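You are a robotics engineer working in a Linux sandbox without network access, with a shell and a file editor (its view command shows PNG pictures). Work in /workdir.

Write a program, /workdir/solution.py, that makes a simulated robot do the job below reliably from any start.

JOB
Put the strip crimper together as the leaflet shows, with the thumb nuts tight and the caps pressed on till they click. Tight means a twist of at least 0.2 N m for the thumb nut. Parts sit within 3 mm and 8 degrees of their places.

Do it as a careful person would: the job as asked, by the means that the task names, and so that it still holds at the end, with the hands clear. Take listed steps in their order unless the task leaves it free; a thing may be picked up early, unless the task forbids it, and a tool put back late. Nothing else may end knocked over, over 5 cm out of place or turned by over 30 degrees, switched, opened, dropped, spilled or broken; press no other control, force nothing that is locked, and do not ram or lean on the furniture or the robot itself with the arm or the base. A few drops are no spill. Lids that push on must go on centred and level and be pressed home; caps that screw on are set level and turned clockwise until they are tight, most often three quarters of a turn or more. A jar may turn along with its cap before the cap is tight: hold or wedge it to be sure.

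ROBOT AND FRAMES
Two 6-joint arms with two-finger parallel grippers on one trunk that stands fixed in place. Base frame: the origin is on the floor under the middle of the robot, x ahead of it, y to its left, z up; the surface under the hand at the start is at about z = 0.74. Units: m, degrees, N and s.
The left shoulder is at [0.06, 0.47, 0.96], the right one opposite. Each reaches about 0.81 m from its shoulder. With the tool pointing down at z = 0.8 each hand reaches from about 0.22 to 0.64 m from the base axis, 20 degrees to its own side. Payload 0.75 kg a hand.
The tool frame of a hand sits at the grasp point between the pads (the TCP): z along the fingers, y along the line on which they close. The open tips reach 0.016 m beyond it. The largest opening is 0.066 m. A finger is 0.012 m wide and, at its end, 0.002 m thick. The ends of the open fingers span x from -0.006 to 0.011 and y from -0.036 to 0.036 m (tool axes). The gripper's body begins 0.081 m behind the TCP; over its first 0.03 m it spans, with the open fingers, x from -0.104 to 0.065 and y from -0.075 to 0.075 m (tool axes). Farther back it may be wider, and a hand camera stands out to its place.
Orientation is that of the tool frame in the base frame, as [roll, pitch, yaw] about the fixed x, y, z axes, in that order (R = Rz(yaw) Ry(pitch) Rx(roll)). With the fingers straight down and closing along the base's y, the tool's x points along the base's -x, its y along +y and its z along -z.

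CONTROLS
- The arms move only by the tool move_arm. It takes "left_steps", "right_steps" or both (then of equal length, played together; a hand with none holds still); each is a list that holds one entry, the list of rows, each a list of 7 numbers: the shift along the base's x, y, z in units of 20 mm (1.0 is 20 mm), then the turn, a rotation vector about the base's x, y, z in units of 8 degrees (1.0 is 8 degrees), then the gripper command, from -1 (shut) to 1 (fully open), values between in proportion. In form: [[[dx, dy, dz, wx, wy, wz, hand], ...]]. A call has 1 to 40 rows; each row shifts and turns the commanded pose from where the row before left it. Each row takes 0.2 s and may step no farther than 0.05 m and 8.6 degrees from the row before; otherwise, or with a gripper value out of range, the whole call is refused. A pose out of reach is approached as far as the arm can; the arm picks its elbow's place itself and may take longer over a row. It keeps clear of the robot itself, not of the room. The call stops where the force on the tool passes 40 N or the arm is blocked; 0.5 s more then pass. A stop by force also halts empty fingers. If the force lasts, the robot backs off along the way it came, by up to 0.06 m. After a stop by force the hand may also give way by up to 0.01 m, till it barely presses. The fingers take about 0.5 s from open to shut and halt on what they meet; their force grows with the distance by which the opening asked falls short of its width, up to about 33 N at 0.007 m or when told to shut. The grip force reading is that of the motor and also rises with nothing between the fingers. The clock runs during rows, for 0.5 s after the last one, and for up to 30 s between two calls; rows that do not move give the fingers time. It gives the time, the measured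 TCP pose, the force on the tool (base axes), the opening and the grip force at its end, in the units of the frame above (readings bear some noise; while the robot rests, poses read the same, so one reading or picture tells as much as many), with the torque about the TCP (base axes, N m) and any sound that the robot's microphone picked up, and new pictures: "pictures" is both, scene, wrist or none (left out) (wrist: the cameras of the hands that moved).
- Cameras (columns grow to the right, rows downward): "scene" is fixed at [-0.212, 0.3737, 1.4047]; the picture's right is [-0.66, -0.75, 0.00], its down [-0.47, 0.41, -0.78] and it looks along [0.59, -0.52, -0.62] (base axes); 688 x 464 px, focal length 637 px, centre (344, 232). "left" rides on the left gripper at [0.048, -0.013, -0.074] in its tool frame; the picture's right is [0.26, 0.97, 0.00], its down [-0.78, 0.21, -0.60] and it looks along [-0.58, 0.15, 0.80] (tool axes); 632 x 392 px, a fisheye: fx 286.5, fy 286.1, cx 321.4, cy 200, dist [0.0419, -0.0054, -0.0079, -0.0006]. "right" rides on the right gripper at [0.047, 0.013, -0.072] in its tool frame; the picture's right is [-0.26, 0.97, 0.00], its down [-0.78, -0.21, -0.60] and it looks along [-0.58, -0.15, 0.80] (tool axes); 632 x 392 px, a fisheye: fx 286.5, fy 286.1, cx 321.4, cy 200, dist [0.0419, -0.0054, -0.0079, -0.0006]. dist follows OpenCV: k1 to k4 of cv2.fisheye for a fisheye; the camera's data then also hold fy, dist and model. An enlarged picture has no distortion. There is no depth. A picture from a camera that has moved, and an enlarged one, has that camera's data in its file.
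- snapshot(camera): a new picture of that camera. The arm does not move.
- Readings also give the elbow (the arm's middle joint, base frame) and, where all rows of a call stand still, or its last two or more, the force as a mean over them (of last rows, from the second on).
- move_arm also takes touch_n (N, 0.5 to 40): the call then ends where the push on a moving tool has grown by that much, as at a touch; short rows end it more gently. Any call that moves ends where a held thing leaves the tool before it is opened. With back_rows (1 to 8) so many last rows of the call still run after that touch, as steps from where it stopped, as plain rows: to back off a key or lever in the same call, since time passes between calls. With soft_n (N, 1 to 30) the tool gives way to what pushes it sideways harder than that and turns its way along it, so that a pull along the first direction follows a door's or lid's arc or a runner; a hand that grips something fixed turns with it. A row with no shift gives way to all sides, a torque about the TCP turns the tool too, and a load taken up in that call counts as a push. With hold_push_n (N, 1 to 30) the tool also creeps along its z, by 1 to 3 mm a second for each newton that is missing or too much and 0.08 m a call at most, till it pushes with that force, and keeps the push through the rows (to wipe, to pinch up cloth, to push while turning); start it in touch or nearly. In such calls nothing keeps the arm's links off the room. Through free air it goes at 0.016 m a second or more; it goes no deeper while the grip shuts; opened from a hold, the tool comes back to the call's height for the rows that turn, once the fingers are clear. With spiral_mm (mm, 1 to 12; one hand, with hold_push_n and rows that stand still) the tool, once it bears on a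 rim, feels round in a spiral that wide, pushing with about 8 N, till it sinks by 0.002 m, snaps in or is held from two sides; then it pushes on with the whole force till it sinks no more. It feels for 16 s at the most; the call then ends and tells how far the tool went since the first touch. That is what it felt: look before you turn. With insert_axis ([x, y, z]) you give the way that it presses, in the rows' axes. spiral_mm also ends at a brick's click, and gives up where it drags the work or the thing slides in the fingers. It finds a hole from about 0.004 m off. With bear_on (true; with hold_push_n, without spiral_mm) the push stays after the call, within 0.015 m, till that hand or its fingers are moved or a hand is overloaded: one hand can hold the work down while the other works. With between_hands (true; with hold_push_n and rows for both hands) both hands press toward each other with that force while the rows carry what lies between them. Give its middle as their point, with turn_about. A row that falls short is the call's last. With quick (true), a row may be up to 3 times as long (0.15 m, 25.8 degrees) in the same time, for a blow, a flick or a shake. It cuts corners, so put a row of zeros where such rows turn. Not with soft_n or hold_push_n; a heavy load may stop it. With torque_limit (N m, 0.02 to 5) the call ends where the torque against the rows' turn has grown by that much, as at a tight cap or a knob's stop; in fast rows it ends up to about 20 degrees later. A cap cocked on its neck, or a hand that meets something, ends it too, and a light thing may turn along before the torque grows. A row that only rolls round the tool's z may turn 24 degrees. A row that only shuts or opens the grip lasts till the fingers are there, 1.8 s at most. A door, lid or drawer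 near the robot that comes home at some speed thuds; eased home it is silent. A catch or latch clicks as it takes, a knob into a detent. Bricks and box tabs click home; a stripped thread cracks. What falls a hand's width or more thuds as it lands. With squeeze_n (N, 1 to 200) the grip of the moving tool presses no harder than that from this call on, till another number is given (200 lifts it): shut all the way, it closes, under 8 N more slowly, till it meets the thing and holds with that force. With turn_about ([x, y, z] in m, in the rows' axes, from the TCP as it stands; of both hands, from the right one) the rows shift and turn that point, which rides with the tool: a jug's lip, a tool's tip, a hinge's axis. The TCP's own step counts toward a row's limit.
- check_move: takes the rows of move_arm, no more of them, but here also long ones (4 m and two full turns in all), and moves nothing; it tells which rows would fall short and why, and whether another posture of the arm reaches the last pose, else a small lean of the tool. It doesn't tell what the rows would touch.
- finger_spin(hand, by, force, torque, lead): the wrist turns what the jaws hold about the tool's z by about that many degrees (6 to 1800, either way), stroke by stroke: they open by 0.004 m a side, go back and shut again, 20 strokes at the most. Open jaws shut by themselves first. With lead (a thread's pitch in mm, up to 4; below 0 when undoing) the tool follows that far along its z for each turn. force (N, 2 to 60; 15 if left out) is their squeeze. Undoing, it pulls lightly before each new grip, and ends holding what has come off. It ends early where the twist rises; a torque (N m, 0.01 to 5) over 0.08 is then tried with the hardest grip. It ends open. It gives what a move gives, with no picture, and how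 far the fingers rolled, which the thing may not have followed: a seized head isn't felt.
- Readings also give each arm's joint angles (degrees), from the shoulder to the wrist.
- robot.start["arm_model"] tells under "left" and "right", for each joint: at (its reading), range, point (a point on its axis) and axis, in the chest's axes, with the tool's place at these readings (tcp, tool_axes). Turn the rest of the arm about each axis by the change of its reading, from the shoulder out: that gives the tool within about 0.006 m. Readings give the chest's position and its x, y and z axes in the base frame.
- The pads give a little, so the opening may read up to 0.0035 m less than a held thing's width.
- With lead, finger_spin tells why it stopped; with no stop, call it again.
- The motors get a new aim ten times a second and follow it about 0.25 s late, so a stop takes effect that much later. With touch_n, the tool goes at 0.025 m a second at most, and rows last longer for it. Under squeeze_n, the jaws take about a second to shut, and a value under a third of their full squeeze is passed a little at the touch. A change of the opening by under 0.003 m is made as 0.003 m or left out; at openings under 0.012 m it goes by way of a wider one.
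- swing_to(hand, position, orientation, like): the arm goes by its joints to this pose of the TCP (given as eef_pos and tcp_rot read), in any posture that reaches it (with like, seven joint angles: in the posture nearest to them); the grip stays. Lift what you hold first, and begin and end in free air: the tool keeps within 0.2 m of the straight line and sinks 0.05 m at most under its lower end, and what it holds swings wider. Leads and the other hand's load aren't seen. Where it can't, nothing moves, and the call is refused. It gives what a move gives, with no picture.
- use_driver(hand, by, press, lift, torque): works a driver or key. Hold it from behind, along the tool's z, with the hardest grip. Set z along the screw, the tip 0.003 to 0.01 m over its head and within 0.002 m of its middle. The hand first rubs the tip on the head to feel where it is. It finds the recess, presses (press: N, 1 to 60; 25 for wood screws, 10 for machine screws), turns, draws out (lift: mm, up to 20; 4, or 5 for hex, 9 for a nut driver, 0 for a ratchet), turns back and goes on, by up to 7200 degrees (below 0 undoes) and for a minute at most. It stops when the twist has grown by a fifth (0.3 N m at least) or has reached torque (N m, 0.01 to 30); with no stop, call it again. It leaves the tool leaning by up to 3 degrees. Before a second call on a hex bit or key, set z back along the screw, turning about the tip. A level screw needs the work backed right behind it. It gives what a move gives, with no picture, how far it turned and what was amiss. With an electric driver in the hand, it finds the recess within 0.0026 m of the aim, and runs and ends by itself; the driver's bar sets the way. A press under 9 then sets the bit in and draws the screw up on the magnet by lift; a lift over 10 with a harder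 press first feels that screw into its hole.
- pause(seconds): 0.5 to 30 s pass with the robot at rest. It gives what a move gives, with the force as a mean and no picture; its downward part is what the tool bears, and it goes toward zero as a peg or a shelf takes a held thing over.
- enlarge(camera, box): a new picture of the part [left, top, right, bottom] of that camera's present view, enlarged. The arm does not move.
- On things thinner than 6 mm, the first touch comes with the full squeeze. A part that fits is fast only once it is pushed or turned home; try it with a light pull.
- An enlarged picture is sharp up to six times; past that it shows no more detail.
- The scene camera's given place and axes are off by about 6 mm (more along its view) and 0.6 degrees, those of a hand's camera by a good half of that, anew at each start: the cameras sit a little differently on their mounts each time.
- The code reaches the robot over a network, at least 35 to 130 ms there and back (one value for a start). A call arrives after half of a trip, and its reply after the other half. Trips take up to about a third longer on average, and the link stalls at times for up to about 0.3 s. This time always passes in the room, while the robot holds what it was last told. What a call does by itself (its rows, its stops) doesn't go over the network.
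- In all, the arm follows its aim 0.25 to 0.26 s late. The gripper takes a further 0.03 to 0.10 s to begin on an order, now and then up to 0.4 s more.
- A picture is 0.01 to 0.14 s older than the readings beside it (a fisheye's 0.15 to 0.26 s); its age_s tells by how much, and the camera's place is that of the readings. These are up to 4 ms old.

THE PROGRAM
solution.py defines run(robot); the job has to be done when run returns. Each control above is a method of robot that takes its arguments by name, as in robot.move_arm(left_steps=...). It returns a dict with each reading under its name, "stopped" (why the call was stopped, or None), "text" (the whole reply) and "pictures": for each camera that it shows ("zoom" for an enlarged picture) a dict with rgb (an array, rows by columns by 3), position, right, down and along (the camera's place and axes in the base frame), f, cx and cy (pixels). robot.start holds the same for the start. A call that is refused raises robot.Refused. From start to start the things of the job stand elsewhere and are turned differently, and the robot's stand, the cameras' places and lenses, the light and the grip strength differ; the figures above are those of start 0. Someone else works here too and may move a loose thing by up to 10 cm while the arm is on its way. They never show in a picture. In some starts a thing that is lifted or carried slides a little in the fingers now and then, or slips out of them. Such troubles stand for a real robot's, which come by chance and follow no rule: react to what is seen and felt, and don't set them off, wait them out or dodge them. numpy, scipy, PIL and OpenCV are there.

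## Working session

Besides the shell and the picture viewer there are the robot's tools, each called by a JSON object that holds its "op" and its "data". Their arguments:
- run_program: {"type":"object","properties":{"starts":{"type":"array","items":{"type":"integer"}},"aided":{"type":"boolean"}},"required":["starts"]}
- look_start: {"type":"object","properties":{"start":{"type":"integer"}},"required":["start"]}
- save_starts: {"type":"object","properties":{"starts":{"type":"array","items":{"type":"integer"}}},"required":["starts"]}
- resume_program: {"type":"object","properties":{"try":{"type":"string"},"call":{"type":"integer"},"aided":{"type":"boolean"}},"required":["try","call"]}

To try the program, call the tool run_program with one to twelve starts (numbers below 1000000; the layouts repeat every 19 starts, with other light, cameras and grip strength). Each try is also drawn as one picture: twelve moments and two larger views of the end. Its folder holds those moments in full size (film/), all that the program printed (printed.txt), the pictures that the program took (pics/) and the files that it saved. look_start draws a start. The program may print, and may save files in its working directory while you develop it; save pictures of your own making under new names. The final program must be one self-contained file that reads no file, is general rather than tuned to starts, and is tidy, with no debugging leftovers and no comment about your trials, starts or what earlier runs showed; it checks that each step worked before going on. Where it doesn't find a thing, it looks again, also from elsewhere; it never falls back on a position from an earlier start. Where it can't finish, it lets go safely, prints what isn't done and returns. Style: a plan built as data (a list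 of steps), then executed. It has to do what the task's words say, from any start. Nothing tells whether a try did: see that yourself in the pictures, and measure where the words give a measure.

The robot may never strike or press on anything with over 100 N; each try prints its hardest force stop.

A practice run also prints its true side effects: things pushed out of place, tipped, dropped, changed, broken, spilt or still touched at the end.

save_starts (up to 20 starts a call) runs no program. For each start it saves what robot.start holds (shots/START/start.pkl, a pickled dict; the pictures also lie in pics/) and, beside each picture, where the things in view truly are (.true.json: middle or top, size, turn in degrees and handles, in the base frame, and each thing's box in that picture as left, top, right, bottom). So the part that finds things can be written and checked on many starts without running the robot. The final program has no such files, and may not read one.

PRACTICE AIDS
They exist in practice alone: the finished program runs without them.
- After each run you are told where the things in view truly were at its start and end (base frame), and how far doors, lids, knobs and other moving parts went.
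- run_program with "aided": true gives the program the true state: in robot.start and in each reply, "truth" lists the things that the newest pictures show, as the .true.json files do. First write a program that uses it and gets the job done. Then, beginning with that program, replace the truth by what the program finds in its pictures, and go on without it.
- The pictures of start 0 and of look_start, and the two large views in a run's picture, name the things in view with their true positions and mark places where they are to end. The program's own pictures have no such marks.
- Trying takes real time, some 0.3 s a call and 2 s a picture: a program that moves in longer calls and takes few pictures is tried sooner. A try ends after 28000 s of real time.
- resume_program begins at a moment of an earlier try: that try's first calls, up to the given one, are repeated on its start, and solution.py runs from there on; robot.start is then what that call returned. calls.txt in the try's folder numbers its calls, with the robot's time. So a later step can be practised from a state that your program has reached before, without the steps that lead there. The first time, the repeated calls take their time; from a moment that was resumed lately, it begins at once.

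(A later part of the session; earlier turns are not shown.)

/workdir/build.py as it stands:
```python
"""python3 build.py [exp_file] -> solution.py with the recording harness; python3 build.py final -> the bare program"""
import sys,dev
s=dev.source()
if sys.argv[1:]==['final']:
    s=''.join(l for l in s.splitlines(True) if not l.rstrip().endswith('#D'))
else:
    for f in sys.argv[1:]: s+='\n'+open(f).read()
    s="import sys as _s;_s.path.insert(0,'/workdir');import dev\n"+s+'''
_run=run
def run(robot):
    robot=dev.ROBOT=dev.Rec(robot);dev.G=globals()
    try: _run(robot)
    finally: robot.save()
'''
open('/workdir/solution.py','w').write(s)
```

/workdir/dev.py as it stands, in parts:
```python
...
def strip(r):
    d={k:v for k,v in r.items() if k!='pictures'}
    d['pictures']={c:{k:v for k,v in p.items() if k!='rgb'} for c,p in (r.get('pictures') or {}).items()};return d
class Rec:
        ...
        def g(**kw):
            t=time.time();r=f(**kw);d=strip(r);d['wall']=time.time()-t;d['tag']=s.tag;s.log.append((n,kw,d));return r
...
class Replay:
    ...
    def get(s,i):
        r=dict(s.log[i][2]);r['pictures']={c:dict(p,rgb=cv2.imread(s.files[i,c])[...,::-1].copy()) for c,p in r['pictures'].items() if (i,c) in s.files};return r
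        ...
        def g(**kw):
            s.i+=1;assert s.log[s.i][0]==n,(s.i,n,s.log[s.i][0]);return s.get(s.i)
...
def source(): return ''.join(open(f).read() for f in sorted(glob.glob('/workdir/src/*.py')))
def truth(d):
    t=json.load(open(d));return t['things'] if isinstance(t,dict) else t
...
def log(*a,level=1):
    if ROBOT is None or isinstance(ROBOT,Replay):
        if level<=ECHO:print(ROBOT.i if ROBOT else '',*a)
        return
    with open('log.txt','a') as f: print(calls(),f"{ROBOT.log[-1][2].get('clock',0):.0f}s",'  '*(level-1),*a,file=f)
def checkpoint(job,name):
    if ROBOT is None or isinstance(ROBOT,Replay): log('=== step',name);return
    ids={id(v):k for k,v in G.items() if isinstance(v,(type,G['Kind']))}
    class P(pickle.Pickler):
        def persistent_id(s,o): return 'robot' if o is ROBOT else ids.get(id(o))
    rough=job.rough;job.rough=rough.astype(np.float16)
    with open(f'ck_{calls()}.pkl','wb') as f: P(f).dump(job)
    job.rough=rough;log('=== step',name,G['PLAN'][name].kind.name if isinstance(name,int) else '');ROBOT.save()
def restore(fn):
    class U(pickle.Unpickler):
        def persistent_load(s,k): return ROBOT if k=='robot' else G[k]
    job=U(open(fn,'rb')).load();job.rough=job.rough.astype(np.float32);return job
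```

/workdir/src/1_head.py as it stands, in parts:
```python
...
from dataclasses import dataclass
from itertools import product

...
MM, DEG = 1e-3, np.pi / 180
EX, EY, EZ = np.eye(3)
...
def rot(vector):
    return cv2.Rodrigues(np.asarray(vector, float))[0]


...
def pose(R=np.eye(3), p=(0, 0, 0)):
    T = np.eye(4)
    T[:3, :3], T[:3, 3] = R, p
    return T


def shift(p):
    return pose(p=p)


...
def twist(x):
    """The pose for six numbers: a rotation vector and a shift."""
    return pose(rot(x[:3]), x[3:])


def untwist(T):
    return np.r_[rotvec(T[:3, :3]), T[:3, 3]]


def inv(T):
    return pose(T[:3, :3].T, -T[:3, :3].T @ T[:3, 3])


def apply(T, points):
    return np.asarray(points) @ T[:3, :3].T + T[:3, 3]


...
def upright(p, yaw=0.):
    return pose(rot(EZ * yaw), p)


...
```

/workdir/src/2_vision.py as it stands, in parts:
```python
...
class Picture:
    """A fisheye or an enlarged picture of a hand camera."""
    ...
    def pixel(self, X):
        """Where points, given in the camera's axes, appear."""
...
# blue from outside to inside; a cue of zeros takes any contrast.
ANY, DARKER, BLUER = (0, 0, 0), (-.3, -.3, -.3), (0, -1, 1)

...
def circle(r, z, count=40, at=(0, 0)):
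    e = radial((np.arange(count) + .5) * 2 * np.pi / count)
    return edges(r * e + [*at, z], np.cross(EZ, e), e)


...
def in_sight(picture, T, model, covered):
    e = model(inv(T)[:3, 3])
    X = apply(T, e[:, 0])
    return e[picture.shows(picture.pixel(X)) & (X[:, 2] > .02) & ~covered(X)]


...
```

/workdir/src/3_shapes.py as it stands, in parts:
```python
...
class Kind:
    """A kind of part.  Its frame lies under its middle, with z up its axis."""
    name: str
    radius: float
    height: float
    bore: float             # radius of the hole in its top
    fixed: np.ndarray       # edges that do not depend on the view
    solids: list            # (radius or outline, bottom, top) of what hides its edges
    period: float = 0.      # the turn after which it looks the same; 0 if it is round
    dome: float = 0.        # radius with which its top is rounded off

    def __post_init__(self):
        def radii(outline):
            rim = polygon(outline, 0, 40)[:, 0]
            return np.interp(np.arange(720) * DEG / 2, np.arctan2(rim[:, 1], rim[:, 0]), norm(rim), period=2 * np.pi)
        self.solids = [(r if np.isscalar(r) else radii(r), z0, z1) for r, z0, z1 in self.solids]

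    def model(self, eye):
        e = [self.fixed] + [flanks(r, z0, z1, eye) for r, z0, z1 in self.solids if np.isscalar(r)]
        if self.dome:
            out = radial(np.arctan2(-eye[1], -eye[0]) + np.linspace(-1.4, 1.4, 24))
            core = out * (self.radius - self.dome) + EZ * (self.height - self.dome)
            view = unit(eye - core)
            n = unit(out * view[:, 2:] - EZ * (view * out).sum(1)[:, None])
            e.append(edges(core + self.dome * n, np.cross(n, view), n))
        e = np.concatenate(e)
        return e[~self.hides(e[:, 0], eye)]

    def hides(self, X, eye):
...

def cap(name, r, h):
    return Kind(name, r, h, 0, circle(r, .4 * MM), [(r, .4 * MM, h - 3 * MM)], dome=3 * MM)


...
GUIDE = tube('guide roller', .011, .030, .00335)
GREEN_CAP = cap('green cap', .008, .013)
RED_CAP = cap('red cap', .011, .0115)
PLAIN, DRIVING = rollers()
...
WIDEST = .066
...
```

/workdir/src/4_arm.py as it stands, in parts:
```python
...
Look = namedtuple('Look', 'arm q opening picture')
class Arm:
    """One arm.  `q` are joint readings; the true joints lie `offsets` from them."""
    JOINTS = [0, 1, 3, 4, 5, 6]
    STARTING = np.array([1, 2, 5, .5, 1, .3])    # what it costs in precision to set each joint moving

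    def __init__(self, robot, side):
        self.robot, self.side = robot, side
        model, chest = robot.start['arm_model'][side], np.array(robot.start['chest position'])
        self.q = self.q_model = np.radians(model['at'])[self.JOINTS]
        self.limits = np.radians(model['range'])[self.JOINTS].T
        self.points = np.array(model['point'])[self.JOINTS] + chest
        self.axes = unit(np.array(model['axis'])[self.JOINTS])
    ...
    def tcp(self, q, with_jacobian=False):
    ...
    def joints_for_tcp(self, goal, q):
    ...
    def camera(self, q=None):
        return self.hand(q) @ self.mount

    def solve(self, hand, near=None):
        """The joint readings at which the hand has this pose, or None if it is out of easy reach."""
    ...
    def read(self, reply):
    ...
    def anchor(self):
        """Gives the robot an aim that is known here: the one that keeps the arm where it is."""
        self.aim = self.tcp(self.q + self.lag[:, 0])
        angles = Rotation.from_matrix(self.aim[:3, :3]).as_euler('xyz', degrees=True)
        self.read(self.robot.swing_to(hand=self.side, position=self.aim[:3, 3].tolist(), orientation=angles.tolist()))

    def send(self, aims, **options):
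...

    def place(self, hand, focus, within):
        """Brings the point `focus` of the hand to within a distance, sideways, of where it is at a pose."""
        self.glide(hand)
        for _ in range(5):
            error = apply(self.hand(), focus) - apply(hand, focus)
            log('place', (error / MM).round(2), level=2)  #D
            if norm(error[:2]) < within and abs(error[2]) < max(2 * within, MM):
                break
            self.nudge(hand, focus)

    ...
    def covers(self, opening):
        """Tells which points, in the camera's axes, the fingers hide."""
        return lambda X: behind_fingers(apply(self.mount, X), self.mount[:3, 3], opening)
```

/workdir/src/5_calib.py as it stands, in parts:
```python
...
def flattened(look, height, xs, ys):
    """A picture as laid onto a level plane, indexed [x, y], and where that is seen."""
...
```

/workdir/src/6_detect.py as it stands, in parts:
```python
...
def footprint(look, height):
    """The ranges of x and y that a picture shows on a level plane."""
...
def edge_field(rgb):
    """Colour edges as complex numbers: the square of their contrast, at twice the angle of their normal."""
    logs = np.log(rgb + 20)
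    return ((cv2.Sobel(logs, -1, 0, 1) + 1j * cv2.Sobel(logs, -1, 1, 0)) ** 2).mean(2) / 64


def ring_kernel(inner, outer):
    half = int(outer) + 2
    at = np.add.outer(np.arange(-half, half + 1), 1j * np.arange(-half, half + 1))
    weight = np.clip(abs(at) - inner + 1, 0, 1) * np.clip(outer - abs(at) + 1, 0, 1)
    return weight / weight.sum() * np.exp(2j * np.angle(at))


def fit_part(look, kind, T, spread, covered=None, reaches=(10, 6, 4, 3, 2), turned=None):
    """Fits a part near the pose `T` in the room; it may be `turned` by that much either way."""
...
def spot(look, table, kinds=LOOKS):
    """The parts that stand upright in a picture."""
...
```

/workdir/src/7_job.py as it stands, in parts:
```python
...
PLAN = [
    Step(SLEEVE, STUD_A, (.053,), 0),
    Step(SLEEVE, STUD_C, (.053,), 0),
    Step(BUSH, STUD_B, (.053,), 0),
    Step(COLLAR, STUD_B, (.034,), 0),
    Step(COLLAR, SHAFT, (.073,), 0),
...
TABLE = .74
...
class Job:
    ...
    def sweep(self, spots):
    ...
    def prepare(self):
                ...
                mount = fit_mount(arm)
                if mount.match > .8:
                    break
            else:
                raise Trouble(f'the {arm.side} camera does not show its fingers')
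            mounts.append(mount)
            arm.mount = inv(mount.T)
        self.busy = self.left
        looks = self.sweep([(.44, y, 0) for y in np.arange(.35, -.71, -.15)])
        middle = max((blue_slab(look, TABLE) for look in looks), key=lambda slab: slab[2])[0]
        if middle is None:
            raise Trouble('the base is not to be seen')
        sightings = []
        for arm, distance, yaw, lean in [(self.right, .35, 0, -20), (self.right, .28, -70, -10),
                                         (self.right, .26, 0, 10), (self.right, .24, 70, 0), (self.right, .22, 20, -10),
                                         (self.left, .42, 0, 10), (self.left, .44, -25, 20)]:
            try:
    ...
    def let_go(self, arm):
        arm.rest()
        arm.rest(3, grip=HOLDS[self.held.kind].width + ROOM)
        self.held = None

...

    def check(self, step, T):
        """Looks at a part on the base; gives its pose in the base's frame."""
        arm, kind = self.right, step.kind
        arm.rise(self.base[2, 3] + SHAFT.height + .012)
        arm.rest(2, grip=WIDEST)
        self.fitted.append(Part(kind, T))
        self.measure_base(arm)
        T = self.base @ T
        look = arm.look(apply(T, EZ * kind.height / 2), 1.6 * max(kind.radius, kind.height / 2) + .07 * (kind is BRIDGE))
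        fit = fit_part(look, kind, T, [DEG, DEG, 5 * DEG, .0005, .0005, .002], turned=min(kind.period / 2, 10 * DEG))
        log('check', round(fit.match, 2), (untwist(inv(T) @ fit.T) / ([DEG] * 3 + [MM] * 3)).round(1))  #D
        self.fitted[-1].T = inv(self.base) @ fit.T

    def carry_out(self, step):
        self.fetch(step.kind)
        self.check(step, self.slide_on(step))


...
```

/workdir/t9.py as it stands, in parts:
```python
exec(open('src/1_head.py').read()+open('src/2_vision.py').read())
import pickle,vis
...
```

View /workdir/tmp/m.png

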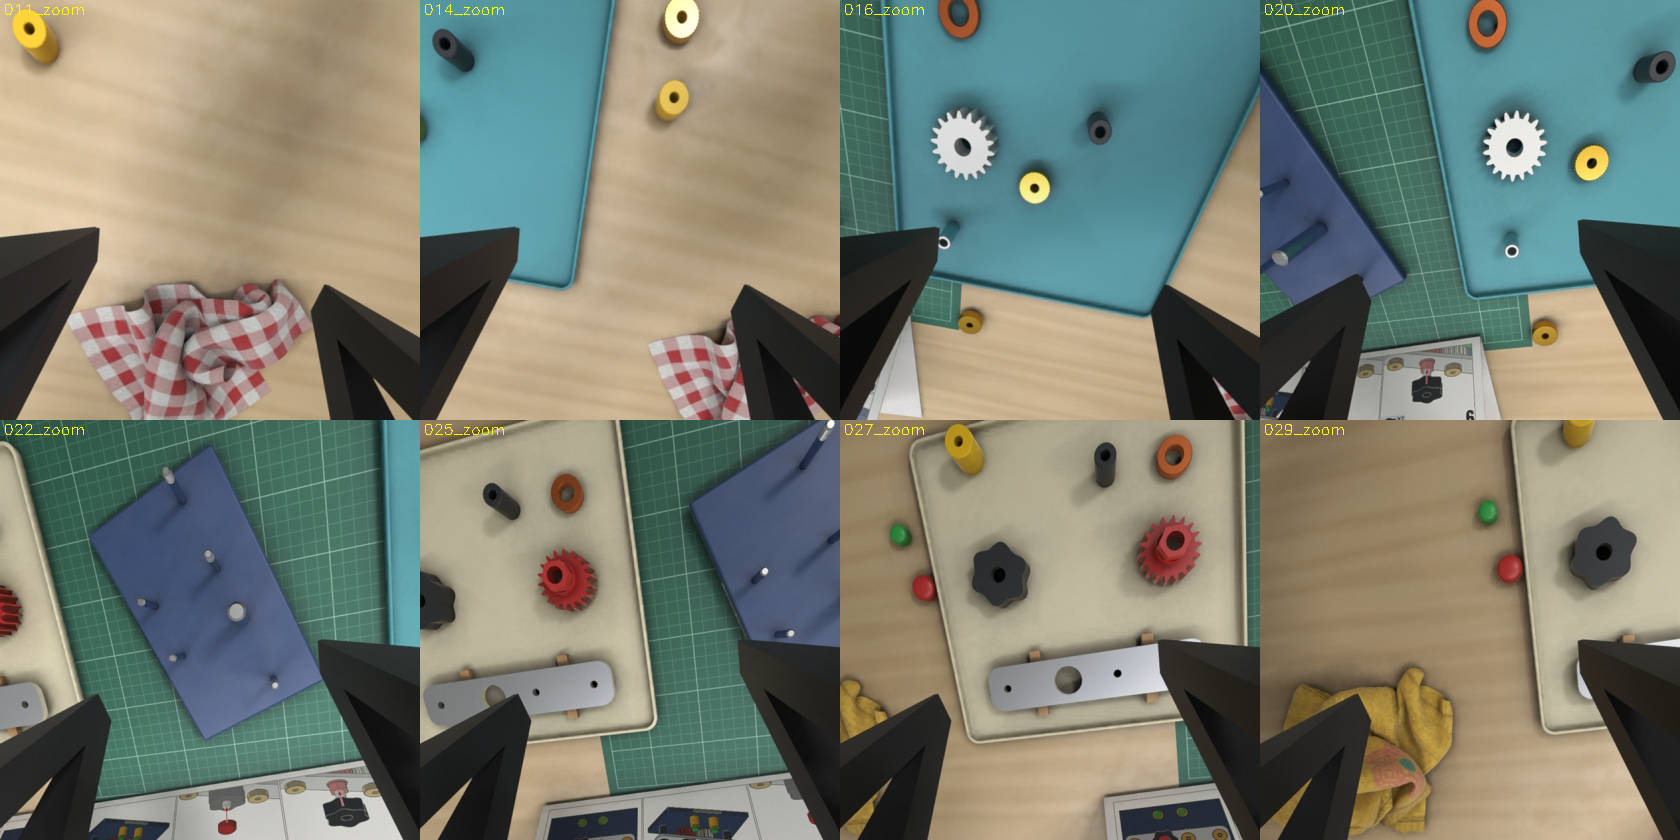

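```bash
cd /workdir; cat > t14.py <<'E'
import dev,sys,numpy as np,cv2
G={};exec(dev.source(),G);globals().update(G);dev.G=G
R=dev.ROBOT=dev.Replay('runs/012_start0');dev.ECHO=0
job=dev.restore('runs/012_start0/ck_40.pkl')
def look_at(i,arm):
    r=R.get(i);j=i
    while R.log[j][0]=='enlarge':j-=1
    arm.read(R.log[j][2]);return Look(arm,arm.q,arm.opening,Picture(r['pictures']['zoom']))
for i in (25,27,12,14):
    arm=job.right if R.log[i][1]['camera']=='right' else job.left
    look=look_at(i,arm)
    print(i,look.picture.size,[(p.kind.name,p.T[:3,3].round(3),round(p.match,2)) for p in spot(look,TABLE)])
look=look_at(25,job.right)
kind=GREEN_CAP
eye,plane=look.arm.camera(look.q)[:3,3],TABLE+.02
xs,ys=footprint(look,plane);rgb,seen=flattened(look,plane,xs,ys)
cv2.imwrite('tmp/f.png',cv2.resize(rgb[...,::-1],None,fx=3,fy=3))
logs=np.log(rgb+10);g=logs[...,1]-logs[...,0];i,j=np.unravel_index(np.argmax(g*seen*(ys<-.6)),g.shape);print(xs[i],ys[j],rgb[i,j],logs[i,j]-logs[i,j,1])
for r in (6.5,7,7.5,8,8.5):
    field=edge_field(rgb);field=(field/(abs(field)+.02**2)*seen).astype(np.complex64);k=ring_kernel(r,r)
    ro=cv2.filter2D(field.real,-1,k.real)+cv2.filter2D(field.imag,-1,k.imag);print(r,ro[i-6:i+6,j-6:j+6].max())
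E
python3 t14.py
```

```text
25 [632 632] [('knob', array([ 0.364, -0.6  ,  0.744]), np.float32(0.93)), ('red cap', array([ 0.358, -0.675,  0.739]), np.float32(0.9))]
27 [632 632] [('steel bush', array([ 0.46 , -0.071,  0.742]), np.float32(0.91)), ('bronze collar', array([ 0.305, -0.453,  0.742]), np.float32(0.78)), ('bridge plate', array([ 0.578, -0.237,  0.753]), np.float32(0.44))]
12 [632 632] [('spacer sleeve', array([0.356, 0.032, 0.742]), np.float32(0.73)), ('guide roller', array([0.353, 0.192, 0.74 ]), np.float32(0.71))]
14 [632 632] [('plain roller', array([ 0.386, -0.061,  0.745]), np.float32(0.97)), ('spacer sleeve', array([0.355, 0.034, 0.742]), np.float32(0.81)), ('thumb nut', array([ 0.408, -0.005,  0.743]), np.float32(0.8)), ('thumb nut', array([ 0.566, -0.049,  0.741]), np.float32(0.74)), ('bronze collar', array([ 0.311, -0.072,  0.742]), np.float32(0.46))]
0.3158915424214911 -0.6891395878753473 [ 47.4353 130.5368  59.8341] [-0.8948  0.     -0.6993]
6.5 0.9269967
7 0.946541
7.5 0.93513525
8 0.92450416
8.5 0.9362693[ WARN:0@3.400] global loadsave.cpp:1063 imwrite_ Unsupported depth image for selected encoder is fallbacked to CV_8U.
```

```bash
cd /workdir; cat >> t14.py <<'E'
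T=upright([.3155,-.688,TABLE+.002])
for z in (-.004,-.002,0,.002):
    fit=fit_part(look,kind,shift(EZ*z)@T,[.4*DEG,.4*DEG,5*DEG,.004,.004,.003],reaches=(6,4,3,2));print(fit.match,fit.count,fit.T[:3,3])
def draw(look,kind,T,fn,z=8,w=40):
    Tc=inv(look.arm.camera(look.q))@T;e=in_sight(look.picture,Tc,kind.model,look.arm.covers(look.opening));u=look.picture.pixel(apply(Tc,e[:,0]))
    c=u.mean(0).astype(int)-w;c=c.clip(0);im=cv2.resize(look.picture.rgb[c[1]:c[1]+2*w,c[0]:c[0]+2*w,::-1],None,fx=z,fy=z,interpolation=cv2.INTER_CUBIC)
    for p in (u-c+.5)*z: cv2.circle(im,(int(p[0]),int(p[1])),2,(255,0,255),-1)
    cv2.imwrite(fn,im)
draw(look,kind,fit.T,'tmp/m.png')
E
python3 t14.py 2>&1 | tail -4
```

```text
0.484375 64 [ 0.3135 -0.6879  0.7387]
0.46875 64 [ 0.3143 -0.6877  0.7406]
0.609375 64 [ 0.3127 -0.6868  0.7414]
0.5625 64 [ 0.3135 -0.6867  0.7434]
```

View /workdir/tmp/m.png

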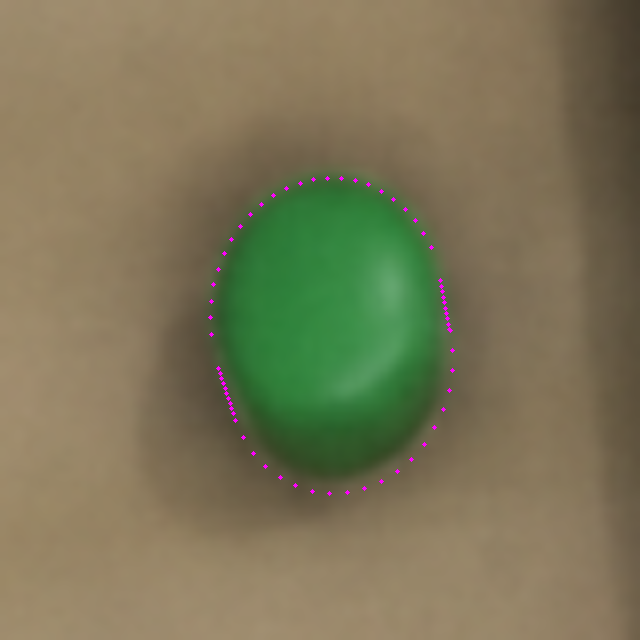

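```bash
cd /workdir; python3 - <<'E'
import dev,glob
seen={}
for f in sorted(glob.glob('shots/*/pics/*scene.true.json')+glob.glob('shots/*/*scene.true.json')):
    for t in dev.truth(f):
        seen.setdefault(t['name'],[]).append({k:v for k,v in t.items() if k not in('box','name')})
for k,v in seen.items(): print(k,len(v),v[0])
E
ls runs; ls tmp | head -60
```

```text
crimper base 19 {'centre': [0.406, -0.259, 0.784], 'size': [0.2, 0.12, 0.089], 'yaw': 20.0, 'tilt': 0, 'foot_top_z': [0.74, 0.829]}
steel bush 18 {'centre': [0.455, -0.065, 0.761], 'size': [0.012, 0.012, 0.034], 'yaw': -90.0, 'tilt': 0, 'foot_top_z': [0.744, 0.778]}
bronze collar 38 {'centre': [0.305, -0.065, 0.748], 'size': [0.026, 0.026, 0.009], 'yaw': -90.0, 'tilt': 0, 'foot_top_z': [0.744, 0.753]}
spacer sleeve 38 {'centre': [0.348, 0.04, 0.761], 'size': [0.016, 0.016, 0.034], 'yaw': -151.0, 'tilt': 0, 'foot_top_z': [0.744, 0.778]}
guide roller 38 {'centre': [0.344, 0.198, 0.755], 'size': [0.022, 0.022, 0.03], 'yaw': 31.0, 'tilt': 0, 'foot_top_z': [0.74, 0.77]}
plain fluted roller 19 {'centre': [0.38, -0.055, 0.756], 'size': [0.046, 0.046, 0.024], 'yaw': -90.0, 'tilt': 0, 'foot_top_z': [0.744, 0.768]}
driving roller 19 {'centre': [0.372, -0.455, 0.767], 'size': [0.046, 0.046, 0.047], 'yaw': -90.0, 'tilt': 0, 'foot_top_z': [0.744, 0.791]}
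bridge plate 19 {'centre': [0.46, -0.525, 0.756], 'size': [0.19, 0.04, 0.007], 'yaw': -90.0, 'tilt': 0, 'foot_top_z': [0.753, 0.76]}
turning knob 19 {'centre': [0.365, -0.593, 0.754], 'size': [0.05, 0.05, 0.02], 'yaw': -17.0, 'tilt': 0, 'foot_top_z': [0.744, 0.764]}
guide cap 38 {'centre': [0.261, 0.039, 0.75], 'size': [0.016, 0.016, 0.013], 'yaw': -29.0, 'tilt': 0, 'foot_top_z': [0.744, 0.757]}
thumb nut 39 {'centre': [0.291, 0.193, 0.747], 'size': [0.026, 0.026, 0.014], 'yaw': 144.0, 'tilt': 0, 'foot_top_z': [0.74, 0.754]}
002_start0
003_start0
004_start0
005_start0
005_start1
005_start12
005_start5
006_start0
006_start12
007_start0
008_start0
009_start0
010_start9
011_start11
011_start16
011_start2
011_start3
011_start5
011_start6
012_start0
K.pkl
T1.pkl
T2.pkl
a.png
b.png
c.png
cal.pkl
closeups.pkl
f.png
m.png
```

```bash
cd /workdir; cat > t15.py <<'E'
import dev,sys,numpy as np,cv2
G={};exec(dev.source(),G);globals().update(G);dev.G=G
R=dev.ROBOT=dev.Replay(sys.argv[1]);dev.ECHO=0
print(R.log[60][2].keys());print(R.log[60][2]['text'])
for side in('right','left'):
    arm=Arm(R,side);aim=None;D=[];Tq=[]
    for n,kw,r in R.log[1:]:
        if n=='swing_to' and kw['hand']==side: aim=pose(Rotation.from_euler('xyz',kw['orientation'],degrees=True).as_matrix(),kw['position'])
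        elif n=='move_arm' and side+'_steps' in kw and aim is not None:
            for row in kw[side+'_steps'][0]:
                row=np.array(row);aim=pose(rot(row[3:6]*8*DEG)@aim[:3,:3],aim[:3,3]+row[:3]*.02)
            arm.read(r);qa=arm.joints_for_tcp(aim,arm.q);T,J=arm.tcp(arm.q,True)
            D.append(qa-arm.q);Tq.append(J.T@np.r_[r[side+'_moment'],r[side+'_ft_force']])
    D=np.array(D);Tq=np.array(Tq)
    for k in range(6):
        A=np.c_[D[:,k],np.ones(len(D))];c=np.linalg.lstsq(A,Tq[:,k],rcond=None)[0]
        print(side,k,'K',round(-c[0],2),'zero deg',round(-c[1]/c[0]/DEG,2),'res',round((A@c-Tq[:,k]).std(),3),'range',round(Tq[:,k].std(),3))
E
python3 t15.py runs/012_start0
```

```text
dict_keys(['stopped', 'text', 'clock', 'left_eef_pos', 'left_tcp_rot', 'left_ft_force', 'left_moment', 'left_opening', 'left_grasp_force', 'left_joint angles', 'left_elbow', 'right_eef_pos', 'right_tcp_rot', 'right_ft_force', 'right_moment', 'right_opening', 'right_grasp_force', 'right_joint angles', 'right_elbow', "right joints allow a turn about the tool's z of", 'chest position', 'chest axes', 'pictures', 'wall', 'tag'])
clock: 87.3
left_eef_pos: [0.284, 0.4273, 0.9689]
left_tcp_rot: [-178.7, -2.4, -175.6]
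left_ft_force: [2.7, -1.5, 0.4]
left_moment: [-0.03, 0.06, 0.01]
left_opening: 0.0659
left_grasp_force: 0.1
left_joint angles: [9.2, -20.6, 0.0, 128.7, 1.9, 74.0, 13.0]
left_elbow: [0.0111, 0.4779, 1.262]
right_eef_pos: [0.3243, -0.2623, 0.8421]
right_tcp_rot: [177.1, 0.8, -128.0]
right_ft_force: [-6.1, -4.4, 2.2]
right_moment: [-0.07, 0.32, -0.05]
right_opening: 0.0146
right_grasp_force: 33.3
right_joint angles: [36.3, 10.7, 0.0, 121.6, 4.1, 47.8, -18.5]
right_elbow: [0.1518, -0.4021, 1.2441]
right joints allow a turn about the tool's z of: [190.0, -150.0]
chest position: [-0.0001, -0.0002, 0.96]
chest axes: [[1.0, 0.0, 0.0], [0.0, 1.0, 0.0], [0.0, 0.0, 1.0]]
right 0 K 15.06 zero deg -0.03 res 0.244 range 0.248
right 1 K 34.75 zero deg -0.18 res 0.935 range 1.001
right 2 K 137.7 zero deg -0.46 res 1.929 range 2.221
right 3 K 2.55 zero deg -0.25 res 0.094 range 0.094
right 4 K 0.18 zero deg -9.94 res 1.302 range 1.302
right 5 K 3.1 zero deg -0.18 res 0.043 range 0.046
left 0 K 32.24 zero deg -0.19 res 0.364 range 0.388
left 1 K -25.18 zero deg -1.99 res 0.922 range 0.984
left 2 K 173.87 zero deg -0.13 res 2.6 range 3.183
left 3 K 17.62 zero deg -0.07 res 0.127 range 0.142
left 4 K -46.26 zero deg -0.6 res 2.338 range 2.37
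left 5 K 1.09 zero deg 0.23 res 0.021 range 0.022
```

```bash
cd /workdir; python3 - <<'E'
import re
def sub(fn,a,b,cnt=1):
    s=open(fn).read();assert a in s,(fn,a);open(fn,'w').write(s.replace(a,b,cnt))
sub('src/2_vision.py',"ANY, DARKER, BLUER = (0, 0, 0), (-.3, -.3, -.3), (0, -1, 1)","ANY, DARKER, BLUER, GREENER, REDDER = (0, 0, 0), (-.3, -.3, -.3), (0, -1, 1), (-.5, 1, -.5), (1, -.5, -.5)")
sub('src/3_shapes.py',"    dome: float = 0.        # radius with which its top is rounded off\n","    dome: float = 0.        # radius with which its top is rounded off\n    cue: tuple = ANY\n")
sub('src/3_shapes.py',"        e = np.concatenate(e)\n        return e[~self.hides","        e = np.concatenate(e)\n        e[:, 3] = self.cue\n        return e[~self.hides")
sub('src/3_shapes.py',"def cap(name, r, h):\n    return Kind(name, r, h, 0, circle(r, .4 * MM), [(r, .4 * MM, h - 3 * MM)], dome=3 * MM)","def cap(name, r, h, cue):\n    return Kind(name, r, h, 0, circle(r, .4 * MM), [(r, .4 * MM, h - 3 * MM)], dome=3 * MM, cue=cue)")
sub('src/3_shapes.py',"cap('green cap', .008, .013)","cap('green cap', .008, .013, GREENER)")
sub('src/3_shapes.py',"cap('red cap', .011, .0115)","cap('red cap', .011, .0115, REDDER)")
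sub('src/7_job.py',"self.sweep([(.44, y, 0) for y in np.arange(.35, -.71, -.15)])","self.sweep([(x, y, 0) for x, y in zip(cycle((.37, .46)), np.arange(.37, -.74, -.1))])")
sub('src/1_head.py',"from itertools import product","from itertools import cycle, product")
sub('src/4_arm.py',"    STARTING =","    STIFFNESS = np.array([43, 265, 227, 10, 37, 10.4])     # N m / rad\n    STARTING =")
sub('src/4_arm.py',"    def place(self","""    def push(self, hand, force, rows=3):
        \"\"\"Makes for a pose near by and bears down there with a force.\"\"\"
        goal = self.solve(hand, self.q)
        load = -force * self.tcp(goal + self.offsets, True)[1][5] / self.STIFFNESS
        aim = self.tcp(goal + self.lag[:, 0] + np.tanh(load / (.3 * DEG)) * self.lag[:, 1] + load)
        way = untwist(inv(self.aim) @ aim)
        self.send([self.aim @ twist(way * (k + 1) / rows) for k in range(rows)])

    def place(self""")
sub('src/7_job.py',"    def check(self","""    def press(self, step):
        arm = self.right
        T = inv(self.base) @ arm.hand() @ self.held.T
        hand = shift(EZ * (step.seat - T[2, 3])) @ arm.hand()
        for force in 4, 8, 12, 16, 20, 25, 30:
            arm.push(hand, force)
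            log('press', force, (apply(inv(self.base) @ arm.hand() @ self.held.T, [0, 0, 0]) / MM).round(2), arm.force, arm.opening, arm.reply['text'].split('clock:')[0], set(arm.reply) - set(self.robot.start))  #D
        arm.push(hand, 0)
        self.let_go(arm)

    def screw(self, step):
        arm = self.right
        for k in range(4):
            arm.read(self.robot.finger_spin(hand='right', by=1440, force=15, torque=.3, lead=1))
            log('spin', (apply(inv(self.base) @ arm.hand() @ self.held.T, [0, 0, 0]) / MM).round(2), arm.reply['text'])  #D
            arm.look(apply(arm.hand(), self.held.T[:3, 3]), .03)
        self.held = None
        arm.grip = WIDEST * .6
        arm.anchor()

    def check(self""")
s=open('build.py').read()
s=s.replace("    for f in sys.argv[1:]: s+='\\n'+open(f).read()\n","""    args=sys.argv[1:]
    if args[:1]==['resume']:
        s+=f'\\nRESUME={"/workdir/runs/"+args[1]+"/ck_"+args[2]+".pkl"!r};dev.BASE_CALLS={args[2]}\\n'+open('exp_resume.py').read();args=args[3:]
    for f in args: s+='\\n'+(f if '=' in f else open(f).read())+'\\n'
""")
open('build.py','w').write(s)
E
cat > exp_resume.py <<'E'
UPTO=17
def run(robot):
    job=dev.restore(RESUME)
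    for i in range(len(job.fitted),UPTO):
        checkpoint(job,i);job.carry_out(PLAN[i])
    checkpoint(job,'end')
E
cat > exp_a.py <<'E'
UPTO=17
def run(robot):
    job=Job(robot);job.prepare()
    for i in range(UPTO):
        checkpoint(job,i);job.carry_out(PLAN[i])
    checkpoint(job,'end')
E
sed -i "s/with open('log.txt','a') as f: print(calls(),f\"{ROBOT.log\[-1\]\[2\].get('clock',0):.0f}s\"/with open('log.txt','a') as f: print(calls(),f\"{max(l[2].get('clock',0) for l in ROBOT.log[-6:]):.0f}s\"/" dev.py; python3 build.py exp_a.py; python3 -c "import ast;ast.parse(open('solution.py').read())"
```

```text
(no output)
```

{"op": "run_program", "data": {"starts": [0,1,3]}}

```text
start 0: the program crashed; ended at 112 s after 79 calls; force stops 0; side effects: none; picture: runs/013_start0/film.png
truly, at the start (base frame, m): crimper base middle [0.406, -0.259, 0.784], turned 20.0 degrees; steel bush middle [0.455, -0.065, 0.761], turned -90.0 degrees; bronze collar middle [0.305, -0.065, 0.748], turned -90.0 degrees; spacer sleeve middle [0.348, 0.04, 0.761], turned -151.0 degrees; guide roller middle [0.344, 0.198, 0.755], turned 31.0 degrees; bronze collar middle [0.305, -0.445, 0.748], turned -90.0 degrees; spacer sleeve middle [0.305, -0.497, 0.761], turned -90.0 degrees; guide roller middle [0.271, -0.604, 0.759], turned -167.0 degrees; plain fluted roller middle [0.38, -0.055, 0.756], turned -90.0 degrees; driving roller middle [0.372, -0.455, 0.767], turned -90.0 degrees; bridge plate middle [0.46, -0.525, 0.756], turned -90.0 degrees; turning knob middle [0.365, -0.593, 0.754], turned -17.0 degrees; guide cap middle [0.261, 0.039, 0.75], turned -29.0 degrees; guide cap middle [0.313, -0.681, 0.746], turned 174.0 degrees; thumb nut middle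 [0.291, 0.193, 0.747], turned 144.0 degrees; thumb nut middle [0.401, 0.002, 0.751], turned -63.0 degrees
truly, at the end (base frame, m): crimper base middle [0.406, -0.259, 0.784], turned 20.0 degrees; steel bush middle [0.455, -0.065, 0.761], turned -90.0 degrees; bronze collar middle [0.305, -0.065, 0.748], turned -90.0 degrees; spacer sleeve middle [0.348, 0.04, 0.761], turned -151.0 degrees; guide roller middle [0.344, 0.198, 0.755], turned 31.0 degrees; bronze collar middle [0.305, -0.445, 0.748], turned -90.0 degrees; spacer sleeve middle [0.325, -0.265, 0.773], turned -20.0 degrees; guide roller middle [0.271, -0.604, 0.759], turned -166.0 degrees; plain fluted roller middle [0.38, -0.055, 0.756], turned -90.0 degrees; driving roller middle [0.372, -0.455, 0.767], turned -90.0 degrees; bridge plate middle [0.46, -0.525, 0.756], turned -90.0 degrees; turning knob middle [0.365, -0.593, 0.754], turned -17.0 degrees; guide cap middle [0.261, 0.039, 0.75], turned -29.0 degrees; guide cap middle [0.313, -0.681, 0.746], turned 174.0 degrees; thumb nut middle [0.291, 0.193, 0.747], turned 144.0 degrees; thumb nut middle [0.401, 0.002, 0.751], turned -63.0 degrees
Traceback (most recent call last):
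  File "solution.py", line 1328, in run
    try: _run(robot)
         ~~~~^^^^^^^
  File "solution.py", line 1321, in run
    checkpoint(job,i);job.carry_out(PLAN[i])
                      ~~~~~~~~~~~~~^^^^^^^^^
  File "solution.py", line 1306, in carry_out
    self.fetch(step.kind)
    ~~~~~~~~~~^^^^^^^^^^^
  File "solution.py", line 1191, in fetch
    self.pick(arm, part, self.lean_for(arm, part.middle, point))
    ~~~~~~~~~^^^^^^^^^^^^^^^^^^^^^^^^^^^^^^^^^^^^^^^^^^^^^^^^^^^
  File "solution.py", line 1098, in pick
    look = self.look_again(arm, part)
  File "solution.py", line 1061, in look_again
    self.go_over(arm, arm.view(part.middle, .28 if part.kind is BRIDGE else .2, lean=-12 * DEG))
    ~~~~~~~~~~~~^^^^^^^^^^^^^^^^^^^^^^^^^^^^^^^^^^^^^^^^^^^^^^^^^^^^^^^^^^^^^^^^^^^^^^^^^^^^^^^^
  File "solution.py", line 946, in go_over
    arm.travel(shift(EZ * max(clear - hand[2, 3], 0)) @ hand)
    ~~~~~~~~~~^^^^^^^^^^^^^^^^^^^^^^^^^^^^^^^^^^^^^^^^^^^^^^^
  File "solution.py", line 558, in travel
    raise Trouble(f'the {self.side} hand cannot reach {hand[:3, 3].round(2)}')
<run_path>.Trouble: the right hand cannot reach [0.34 0.02 0.86]

start 1: the program crashed; ended at 209 s after 163 calls; force stops 0; side effects: cr bush is still touched; picture: runs/013_start1/film.png
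truly, at the start (base frame, m): crimper base middle [0.381, -0.162, 0.784], turned -135.0 degrees; steel bush middle [0.502, 0.034, 0.761], turned -89.0 degrees; bronze collar middle [0.352, 0.032, 0.748], turned -89.0 degrees; spacer sleeve middle [0.316, 0.199, 0.761], turned -167.0 degrees; guide roller middle [0.311, 0.129, 0.759], turned 145.0 degrees; bronze collar middle [0.355, -0.345, 0.748], turned -90.0 degrees; spacer sleeve middle [0.355, -0.397, 0.761], turned -90.0 degrees; guide roller middle [0.32, -0.526, 0.759], turned -74.0 degrees; plain fluted roller middle [0.427, 0.043, 0.756], turned -89.0 degrees; driving roller middle [0.422, -0.355, 0.767], turned -90.0 degrees; bridge plate middle [0.51, -0.425, 0.756], turned -90.0 degrees; turning knob middle [0.414, -0.445, 0.754], turned -48.0 degrees; guide cap middle [0.388, 0.107, 0.75], turned 68.0 degrees; guide cap middle [0.41, -0.507, 0.75], turned -131.0 degrees; thumb nut middle [0.385, 0.159, 0.751], turned 11.0 degrees; thumb nut middle [0.319, 0.28, 0.747], turned 73.0 degrees
truly, at the end (base frame, m): crimper base middle [0.381, -0.162, 0.784], turned -135.0 degrees; steel bush middle [0.507, 0.03, 0.786], turned -90.0 degrees; bronze collar middle [0.352, 0.032, 0.748], turned -89.0 degrees; spacer sleeve middle [0.341, -0.233, 0.773], turned 118.0 degrees; guide roller middle [0.311, 0.129, 0.759], turned 145.0 degrees; bronze collar middle [0.355, -0.345, 0.748], turned -90.0 degrees; spacer sleeve middle [0.452, -0.123, 0.773], turned -65.0 degrees; guide roller middle [0.32, -0.526, 0.759], turned -74.0 degrees; plain fluted roller middle [0.427, 0.043, 0.756], turned -89.0 degrees; driving roller middle [0.422, -0.355, 0.767], turned -90.0 degrees; bridge plate middle [0.51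, -0.425, 0.756], turned -90.0 degrees; turning knob middle [0.414, -0.445, 0.754], turned -49.0 degrees; guide cap middle [0.388, 0.107, 0.75], turned 68.0 degrees; guide cap middle [0.41, -0.507, 0.75], turned -132.0 degrees; thumb nut middle [0.385, 0.159, 0.751], turned 11.0 degrees; thumb nut middle [0.319, 0.28, 0.747], turned 73.0 degrees
Traceback (most recent call last):
  File "solution.py", line 1328, in run
    try: _run(robot)
         ~~~~^^^^^^^
  File "solution.py", line 1321, in run
    checkpoint(job,i);job.carry_out(PLAN[i])
                      ~~~~~~~~~~~~~^^^^^^^^^
  File "solution.py", line 1306, in carry_out
    self.fetch(step.kind)
    ~~~~~~~~~~^^^^^^^^^^^
  File "solution.py", line 1192, in fetch
    self.measure_held(arm)
    ~~~~~~~~~~~~~~~~~^^^^^
  File "solution.py", line 1145, in measure_held
    raise Trouble(f'the {kind.name} does not lie in the fingers as it should')
<run_path>.Trouble: the steel bush does not lie in the fingers as it should

start 3: the program crashed; ended at 148 s after 107 calls; force stops 0; side effects: none; picture: runs/013_start3/film.png
truly, at the start (base frame, m): crimper base middle [0.435, -0.255, 0.784], turned -56.0 degrees; bronze collar middle [0.405, -0.065, 0.748], turned -90.0 degrees; spacer sleeve middle [0.31, 0.035, 0.757], turned 145.0 degrees; guide roller middle [0.308, 0.079, 0.755], turned -166.0 degrees; bronze collar middle [0.405, -0.445, 0.748], turned -90.0 degrees; spacer sleeve middle [0.405, -0.497, 0.761], turned -90.0 degrees; guide roller middle [0.366, -0.596, 0.759], turned -15.0 degrees; plain fluted roller middle [0.48, -0.055, 0.756], turned -90.0 degrees; driving roller middle [0.472, -0.455, 0.767], turned -90.0 degrees; bridge plate middle [0.56, -0.525,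 0.756], turned -90.0 degrees; turning knob middle [0.472, -0.535, 0.754], turned -90.0 degrees; guide cap middle [0.321, 0.18, 0.746], turned 46.0 degrees; guide cap middle [0.381, -0.541, 0.75], turned -36.0 degrees; thumb nut middle [0.419, 0.106, 0.751], turned 176.0 degrees; thumb nut middle [0.419, 0.045, 0.751], turned -7.0 degrees; thumb nut middle [0.561, 0.165, 0.747], turned 69.0 degrees
truly, at the end (base frame, m): crimper base middle [0.435, -0.255, 0.784], turned -56.0 degrees; steel bush middle [0.555, -0.065, 0.761], turned -90.0 degrees; bronze collar middle [0.405, -0.065, 0.748], turned -90.0 degrees; spacer sleeve middle [0.497, -0.307, 0.773], turned -163.0 degrees; guide roller middle [0.308, 0.079, 0.755], turned -166.0 degrees; bronze collar middle [0.405, -0.445, 0.748], turned -90.0 degrees; spacer sleeve middle [0.409, -0.178, 0.773], turned -6.0 degrees; guide roller middle [0.366, -0.596, 0.759], turned -15.0 degrees; plain fluted roller middle [0.48, -0.055, 0.756], turned -90.0 degrees; driving roller middle [0.472, -0.455, 0.767], turned -90.0 degrees; bridge plate middle [0.56, -0.525, 0.756], turned -90.0 degrees; turning knob middle [0.472, -0.535, 0.754], turned -90.0 degrees; guide cap middle [0.321, 0.18, 0.746], turned 46.0 degrees; guide cap middle [0.381, -0.541, 0.75], turned -36.0 degrees; thumb nut middle [0.419, 0.106, 0.751], turned 176.0 degrees; thumb nut middle [0.419, 0.045, 0.751], turned -7.0 degrees
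Traceback (most recent call last):
  File "solution.py", line 1328, in run
    try: _run(robot)
         ~~~~^^^^^^^
  File "solution.py", line 1321, in run
    checkpoint(job,i);job.carry_out(PLAN[i])
                      ~~~~~~~~~~~~~^^^^^^^^^
  File "solution.py", line 1306, in carry_out
    self.fetch(step.kind)
    ~~~~~~~~~~^^^^^^^^^^^
  File "solution.py", line 1191, in fetch
    self.pick(arm, part, self.lean_for(arm, part.middle, point))
    ~~~~~~~~~^^^^^^^^^^^^^^^^^^^^^^^^^^^^^^^^^^^^^^^^^^^^^^^^^^^
  File "solution.py", line 1102, in pick
    hand = self.choose_grasp(arm, part, look, lean)
  File "solution.py", line 1092, in choose_grasp
    raise Trouble(f'no way to take the {kind.name}')
<run_path>.Trouble: no way to take the steel bush
```

```bash
cd /workdir; for s in 0 1 3; do echo == $s; grep -v -E "follow|  place|  down" runs/013_start$s/log.txt | cut -c1-170 | sed -n '8,$p'; done; ls runs/013_start1/pics | tail -4
```

```text
== 0
48 61s  calibrated [ 0.4077 -0.265   0.7561] 19.4 [array([ 0.8,  0.3, -0.3, -4.1,  0.2, -3.8]), array([ 1.5,  0.3, -0.6, -2.1, -3.3, -2.2])]
48 61s    stock [('knob', array([ 0.364, -0.6  ,  0.743]), 0.98), ('plain roller', array([ 0.385, -0.06 ,  0.743]), 0.96), ('steel bush', array([ 0.462, -0.073,  0.743]),
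48 61s  stock 17
48 61s  === step 0 spacer sleeve
51 78s  grasp spacer sleeve yaw -10 lean 0 cost 0.0
54 81s  close 0.94 [-0.   0.6  1.3]
60 89s  shut [1.5 0.2 0.2] opening 0.0146 32.8
65 97s  held 0.9 143 moved [ 0.6 -0.2  0.   0.3  0.1  0.7] at [ 0.36  0.12 12.32] axis [-0.3 -0.6]
66 97s  base 0.83 155 [ 0.03 -0.01  0.02 -0.18  0.56  0.39] sd [0.17 0.1  0.24]
71 102s  gate 0.053 from [0.06 0.31 2.07] to [-0.14  0.24 -2.79] [-5.7 -4.3  1.6]
72 106s  seat [ 0.38 -0.03 -0.26] [ 0.2 -0.7  7.5]
77 110s  base 0.85 394 [ 0.07 -0.03 -0.    0.05 -0.02  0.2 ] sd [0.14 0.06 0.15]
78 110s  check 0.81 [ 0.  -0.   0.  -0.  -0.5 -0.3]
78 110s  === step 1 spacer sleeve
78 110s  spot [0.34 0.   0.74] 0.4
== 1
48 59s  calibrated [ 0.3865 -0.1596  0.7555] -135.0 [array([-0.7, -0.2,  0.1,  2.8, -2. ,  0.5]), array([ 0.1, -0.6,  1.2, -0.5, -1.7,  0.5])]
48 59s    stock [('bridge plate', array([ 0.516, -0.419,  0.753]), 0.99), ('green cap', array([0.391, 0.109, 0.739]), 0.97), ('plain roller', array([0.431, 0.047, 0.744])
48 59s  stock 18
48 59s  === step 0 spacer sleeve
51 80s  grasp spacer sleeve yaw 10 lean 0 cost 0.0
54 83s  close 0.94 [-0.1 -0.6  0.7]
59 89s  shut [-0.5 -0.1  0. ] opening 0.0149 27.3
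64 96s  held 0.91 155 moved [ 0.1 -0.1  0.   0.2 -0.2  0.6] at [ 0.64 -0.19 12.42] axis [-0.3  0.2]
65 96s  base 0.99 137 [ 0.01  0.03  0.13 -0.16  1.    0.37] sd [0.08 0.1  0.26]
72 103s  gate 0.053 from [-0.15 -0.51  1.8 ] to [-0.81  0.71 -1.68] [-2.4 -1.2  5.1]
74 104s  held 0.9 155 moved [ 0.  -0.  -0.  -0.   0.   0.1] at [ 0.65 -0.16 12.35] axis [-0.3  0.2]
75 104s  base 0.98 134 [-0.04  0.    0.03 -0.1  -0.29 -0.24] sd [0.07 0.1  0.25]
82 112s  gate 0.053 from [-0.28  0.67  2.55] to [-0.73  0.48 -2.46] [-3.6 -3.2  2.6]
83 114s  seat [-0.48  1.07  0.37] [2.2 0.7 7. ]
88 119s  base 0.9 171 [ 0.02 -0.03 -0.11 -0.14  0.1   0.15] sd [0.08 0.1  0.25]
89 119s  check 0.81 [-0.  -0.1  0.   0.4  0.2 -0.3]
89 119s  === step 1 spacer sleeve
89 119s  spot [0.27  0.025 0.74 ] 0.7
93 125s  grasp spacer sleeve yaw -50 lean 0 cost 0.0
96 128s  close 0.88 [-1.8 -0.  -0.1]
100 133s  shut [-0.4  0.6  0. ] opening 0.0145 26.9
102 135s  held 0.92 130 moved [ 0.  -0.3  0.   0.4 -0.3  1.8] at [-0.31  0.15 11.3 ] axis [ 0.3 -0.2]
106 142s  set down [ 2.6  0.4 -0.2] [0.2 1.2 9.6]
112 153s  grasp spacer sleeve yaw 70 lean 0 cost 0.0
116 157s  close 0.98 [ 0.7 -0.3 -0.6]
123 165s  shut [-0.2 -1.1  0.6] opening 0.0149 27.3
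128 172s  held 0.92 156 moved [ 0.5 -0.3  0.  -0.1 -0.6 -0. ] at [ 0.06 -0.14 12.88] axis [-0.5  0.1]
129 172s  base 0.85 114 [ 0.    0.02  0.22  0.22 -1.02 -0.24] sd [0.14 0.1  0.34]
133 177s  gate 0.053 from [-0.12  0.31  1.84] to [-2.25  0.46  0.19] [ 3.4  1.1 10.9]
135 178s  held 0.9 155 moved [-0.4  0.   0.  -0.  -0.2  0.1] at [ 0.22 -0.17 12.82] axis [-0.9  0.2]
136 178s  base 0.86 111 [ 0.02  0.02 -0.05 -0.26  0.12 -0.22] sd [0.13 0.11 0.37]
138 180s  gate 0.053 from [-0.16  0.24  2.63] to [ 0.75  0.33 -3.9 ] [-2.4 -0.7  3.7]
139 183s  seat [1.01 0.83 0.85] [-3.1 -3.4 13.3]
144 188s  base 0.87 312 [-0.01 -0.01 -0.24  0.58 -0.03  0.67] sd [0.13 0.06 0.15]
145 188s  check 0.8 [ 0.  -0.1  0.   0.3 -0.4 -0.1]
145 188s  === step 2 steel bush
145 188s  spot [ 0.355 -0.04   0.74 ] 0.7
149 194s  grasp steel bush yaw -40 lean 17 cost 0.0
153 198s  close 0.91 [-1.6 -0.1  1.7]
161 208s  shut [-0.9 -0.  -0.4] opening 0.0109 27.4
163 209s  held 0.45 98 moved [-0.4 -1.4  0.   2.2 -1.4  0.4] at [ 4.    0.33 14.26] axis [-15.4  -0.5]
== 3
48 59s  calibrated [ 0.443  -0.2505  0.7563] -55.9 [array([-2.5,  0.1, -0.6,  7.1, -1.1,  1.3]), array([-1.2, -1.1,  1.6,  2.1, -1.5,  3.9])]
48 59s    stock [('bridge plate', array([ 0.567, -0.52 ,  0.755]), 0.97), ('plain roller', array([ 0.492, -0.053,  0.743]), 0.96), ('bronze collar', array([ 0.414, -0.061
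48 59s  stock 14
48 59s  === step 0 spacer sleeve
51 77s  grasp spacer sleeve yaw 0 lean 0 cost 0.0
54 80s  close 0.81 [-0.7 -1.1  1.7]
58 85s  shut [ 0.3 -0.6 -0.5] opening 0.0147 32.9
63 94s  held 0.8 122 moved [-0.  -0.4  0.   0.9 -0.3  0.7] at [-0.17 -0.28 12.97] axis [0.2 0.4]
64 94s  base 0.91 156 [-0.03 -0.02 -0.07  0.73 -0.23 -0.92] sd [0.07 0.09 0.23]
66 96s  gate 0.053 from [0.07 0.1  2.58] to [ 0.28  1.07 -2.74] [-0.7 -0.8  3.8]
67 99s  seat [0.14 0.6  0.68] [1.5 0.4 3.3]
72 104s  base 0.86 187 [ 0.04 -0.    0.04  0.13  0.39  0.18] sd [0.07 0.09 0.22]
73 104s  check 0.77 [-0.  -0.1  0.   0.   0.3 -0.3]
73 104s  === step 1 spacer sleeve
76 107s  grasp spacer sleeve yaw -80 lean 0 cost 0.0
79 114s  close 0.93 [-1.5 -0.7 -3.3]
85 121s  shut [-0.8  0.7  0.1] opening 0.0147 32.6
90 130s  held 0.79 121 moved [ 0.1 -0.6 -0.  -0.3  0.4  0.5] at [-0.63 -0.19 12.42] axis [1.  0.1]
91 130s  base 0.97 140 [-0.09 -0.07  0.03  0.16 -0.8   1.16] sd [0.09 0.11 0.25]
97 136s  gate 0.053 from [0.11 0.24 1.35] to [-0.1  -0.53 -3.93] [11.1  3.2 -1.5]
98 139s  seat [ 0.32 -0.07  0.84] [2.2 1.1 3.5]
103 144s  base 0.95 171 [-0.04 -0.01  0.07 -0.05 -0.1   0.01] sd [0.09 0.1  0.25]
104 144s  check 0.82 [-0.1 -0.  -0.  -0.2  0.3 -0.2]
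104 144s  === step 2 steel bush
104 144s  spot [ 0.565 -0.225  0.74 ] 0.8
179_zoom.json
179_zoom.png
190_zoom.json
190_zoom.png
```

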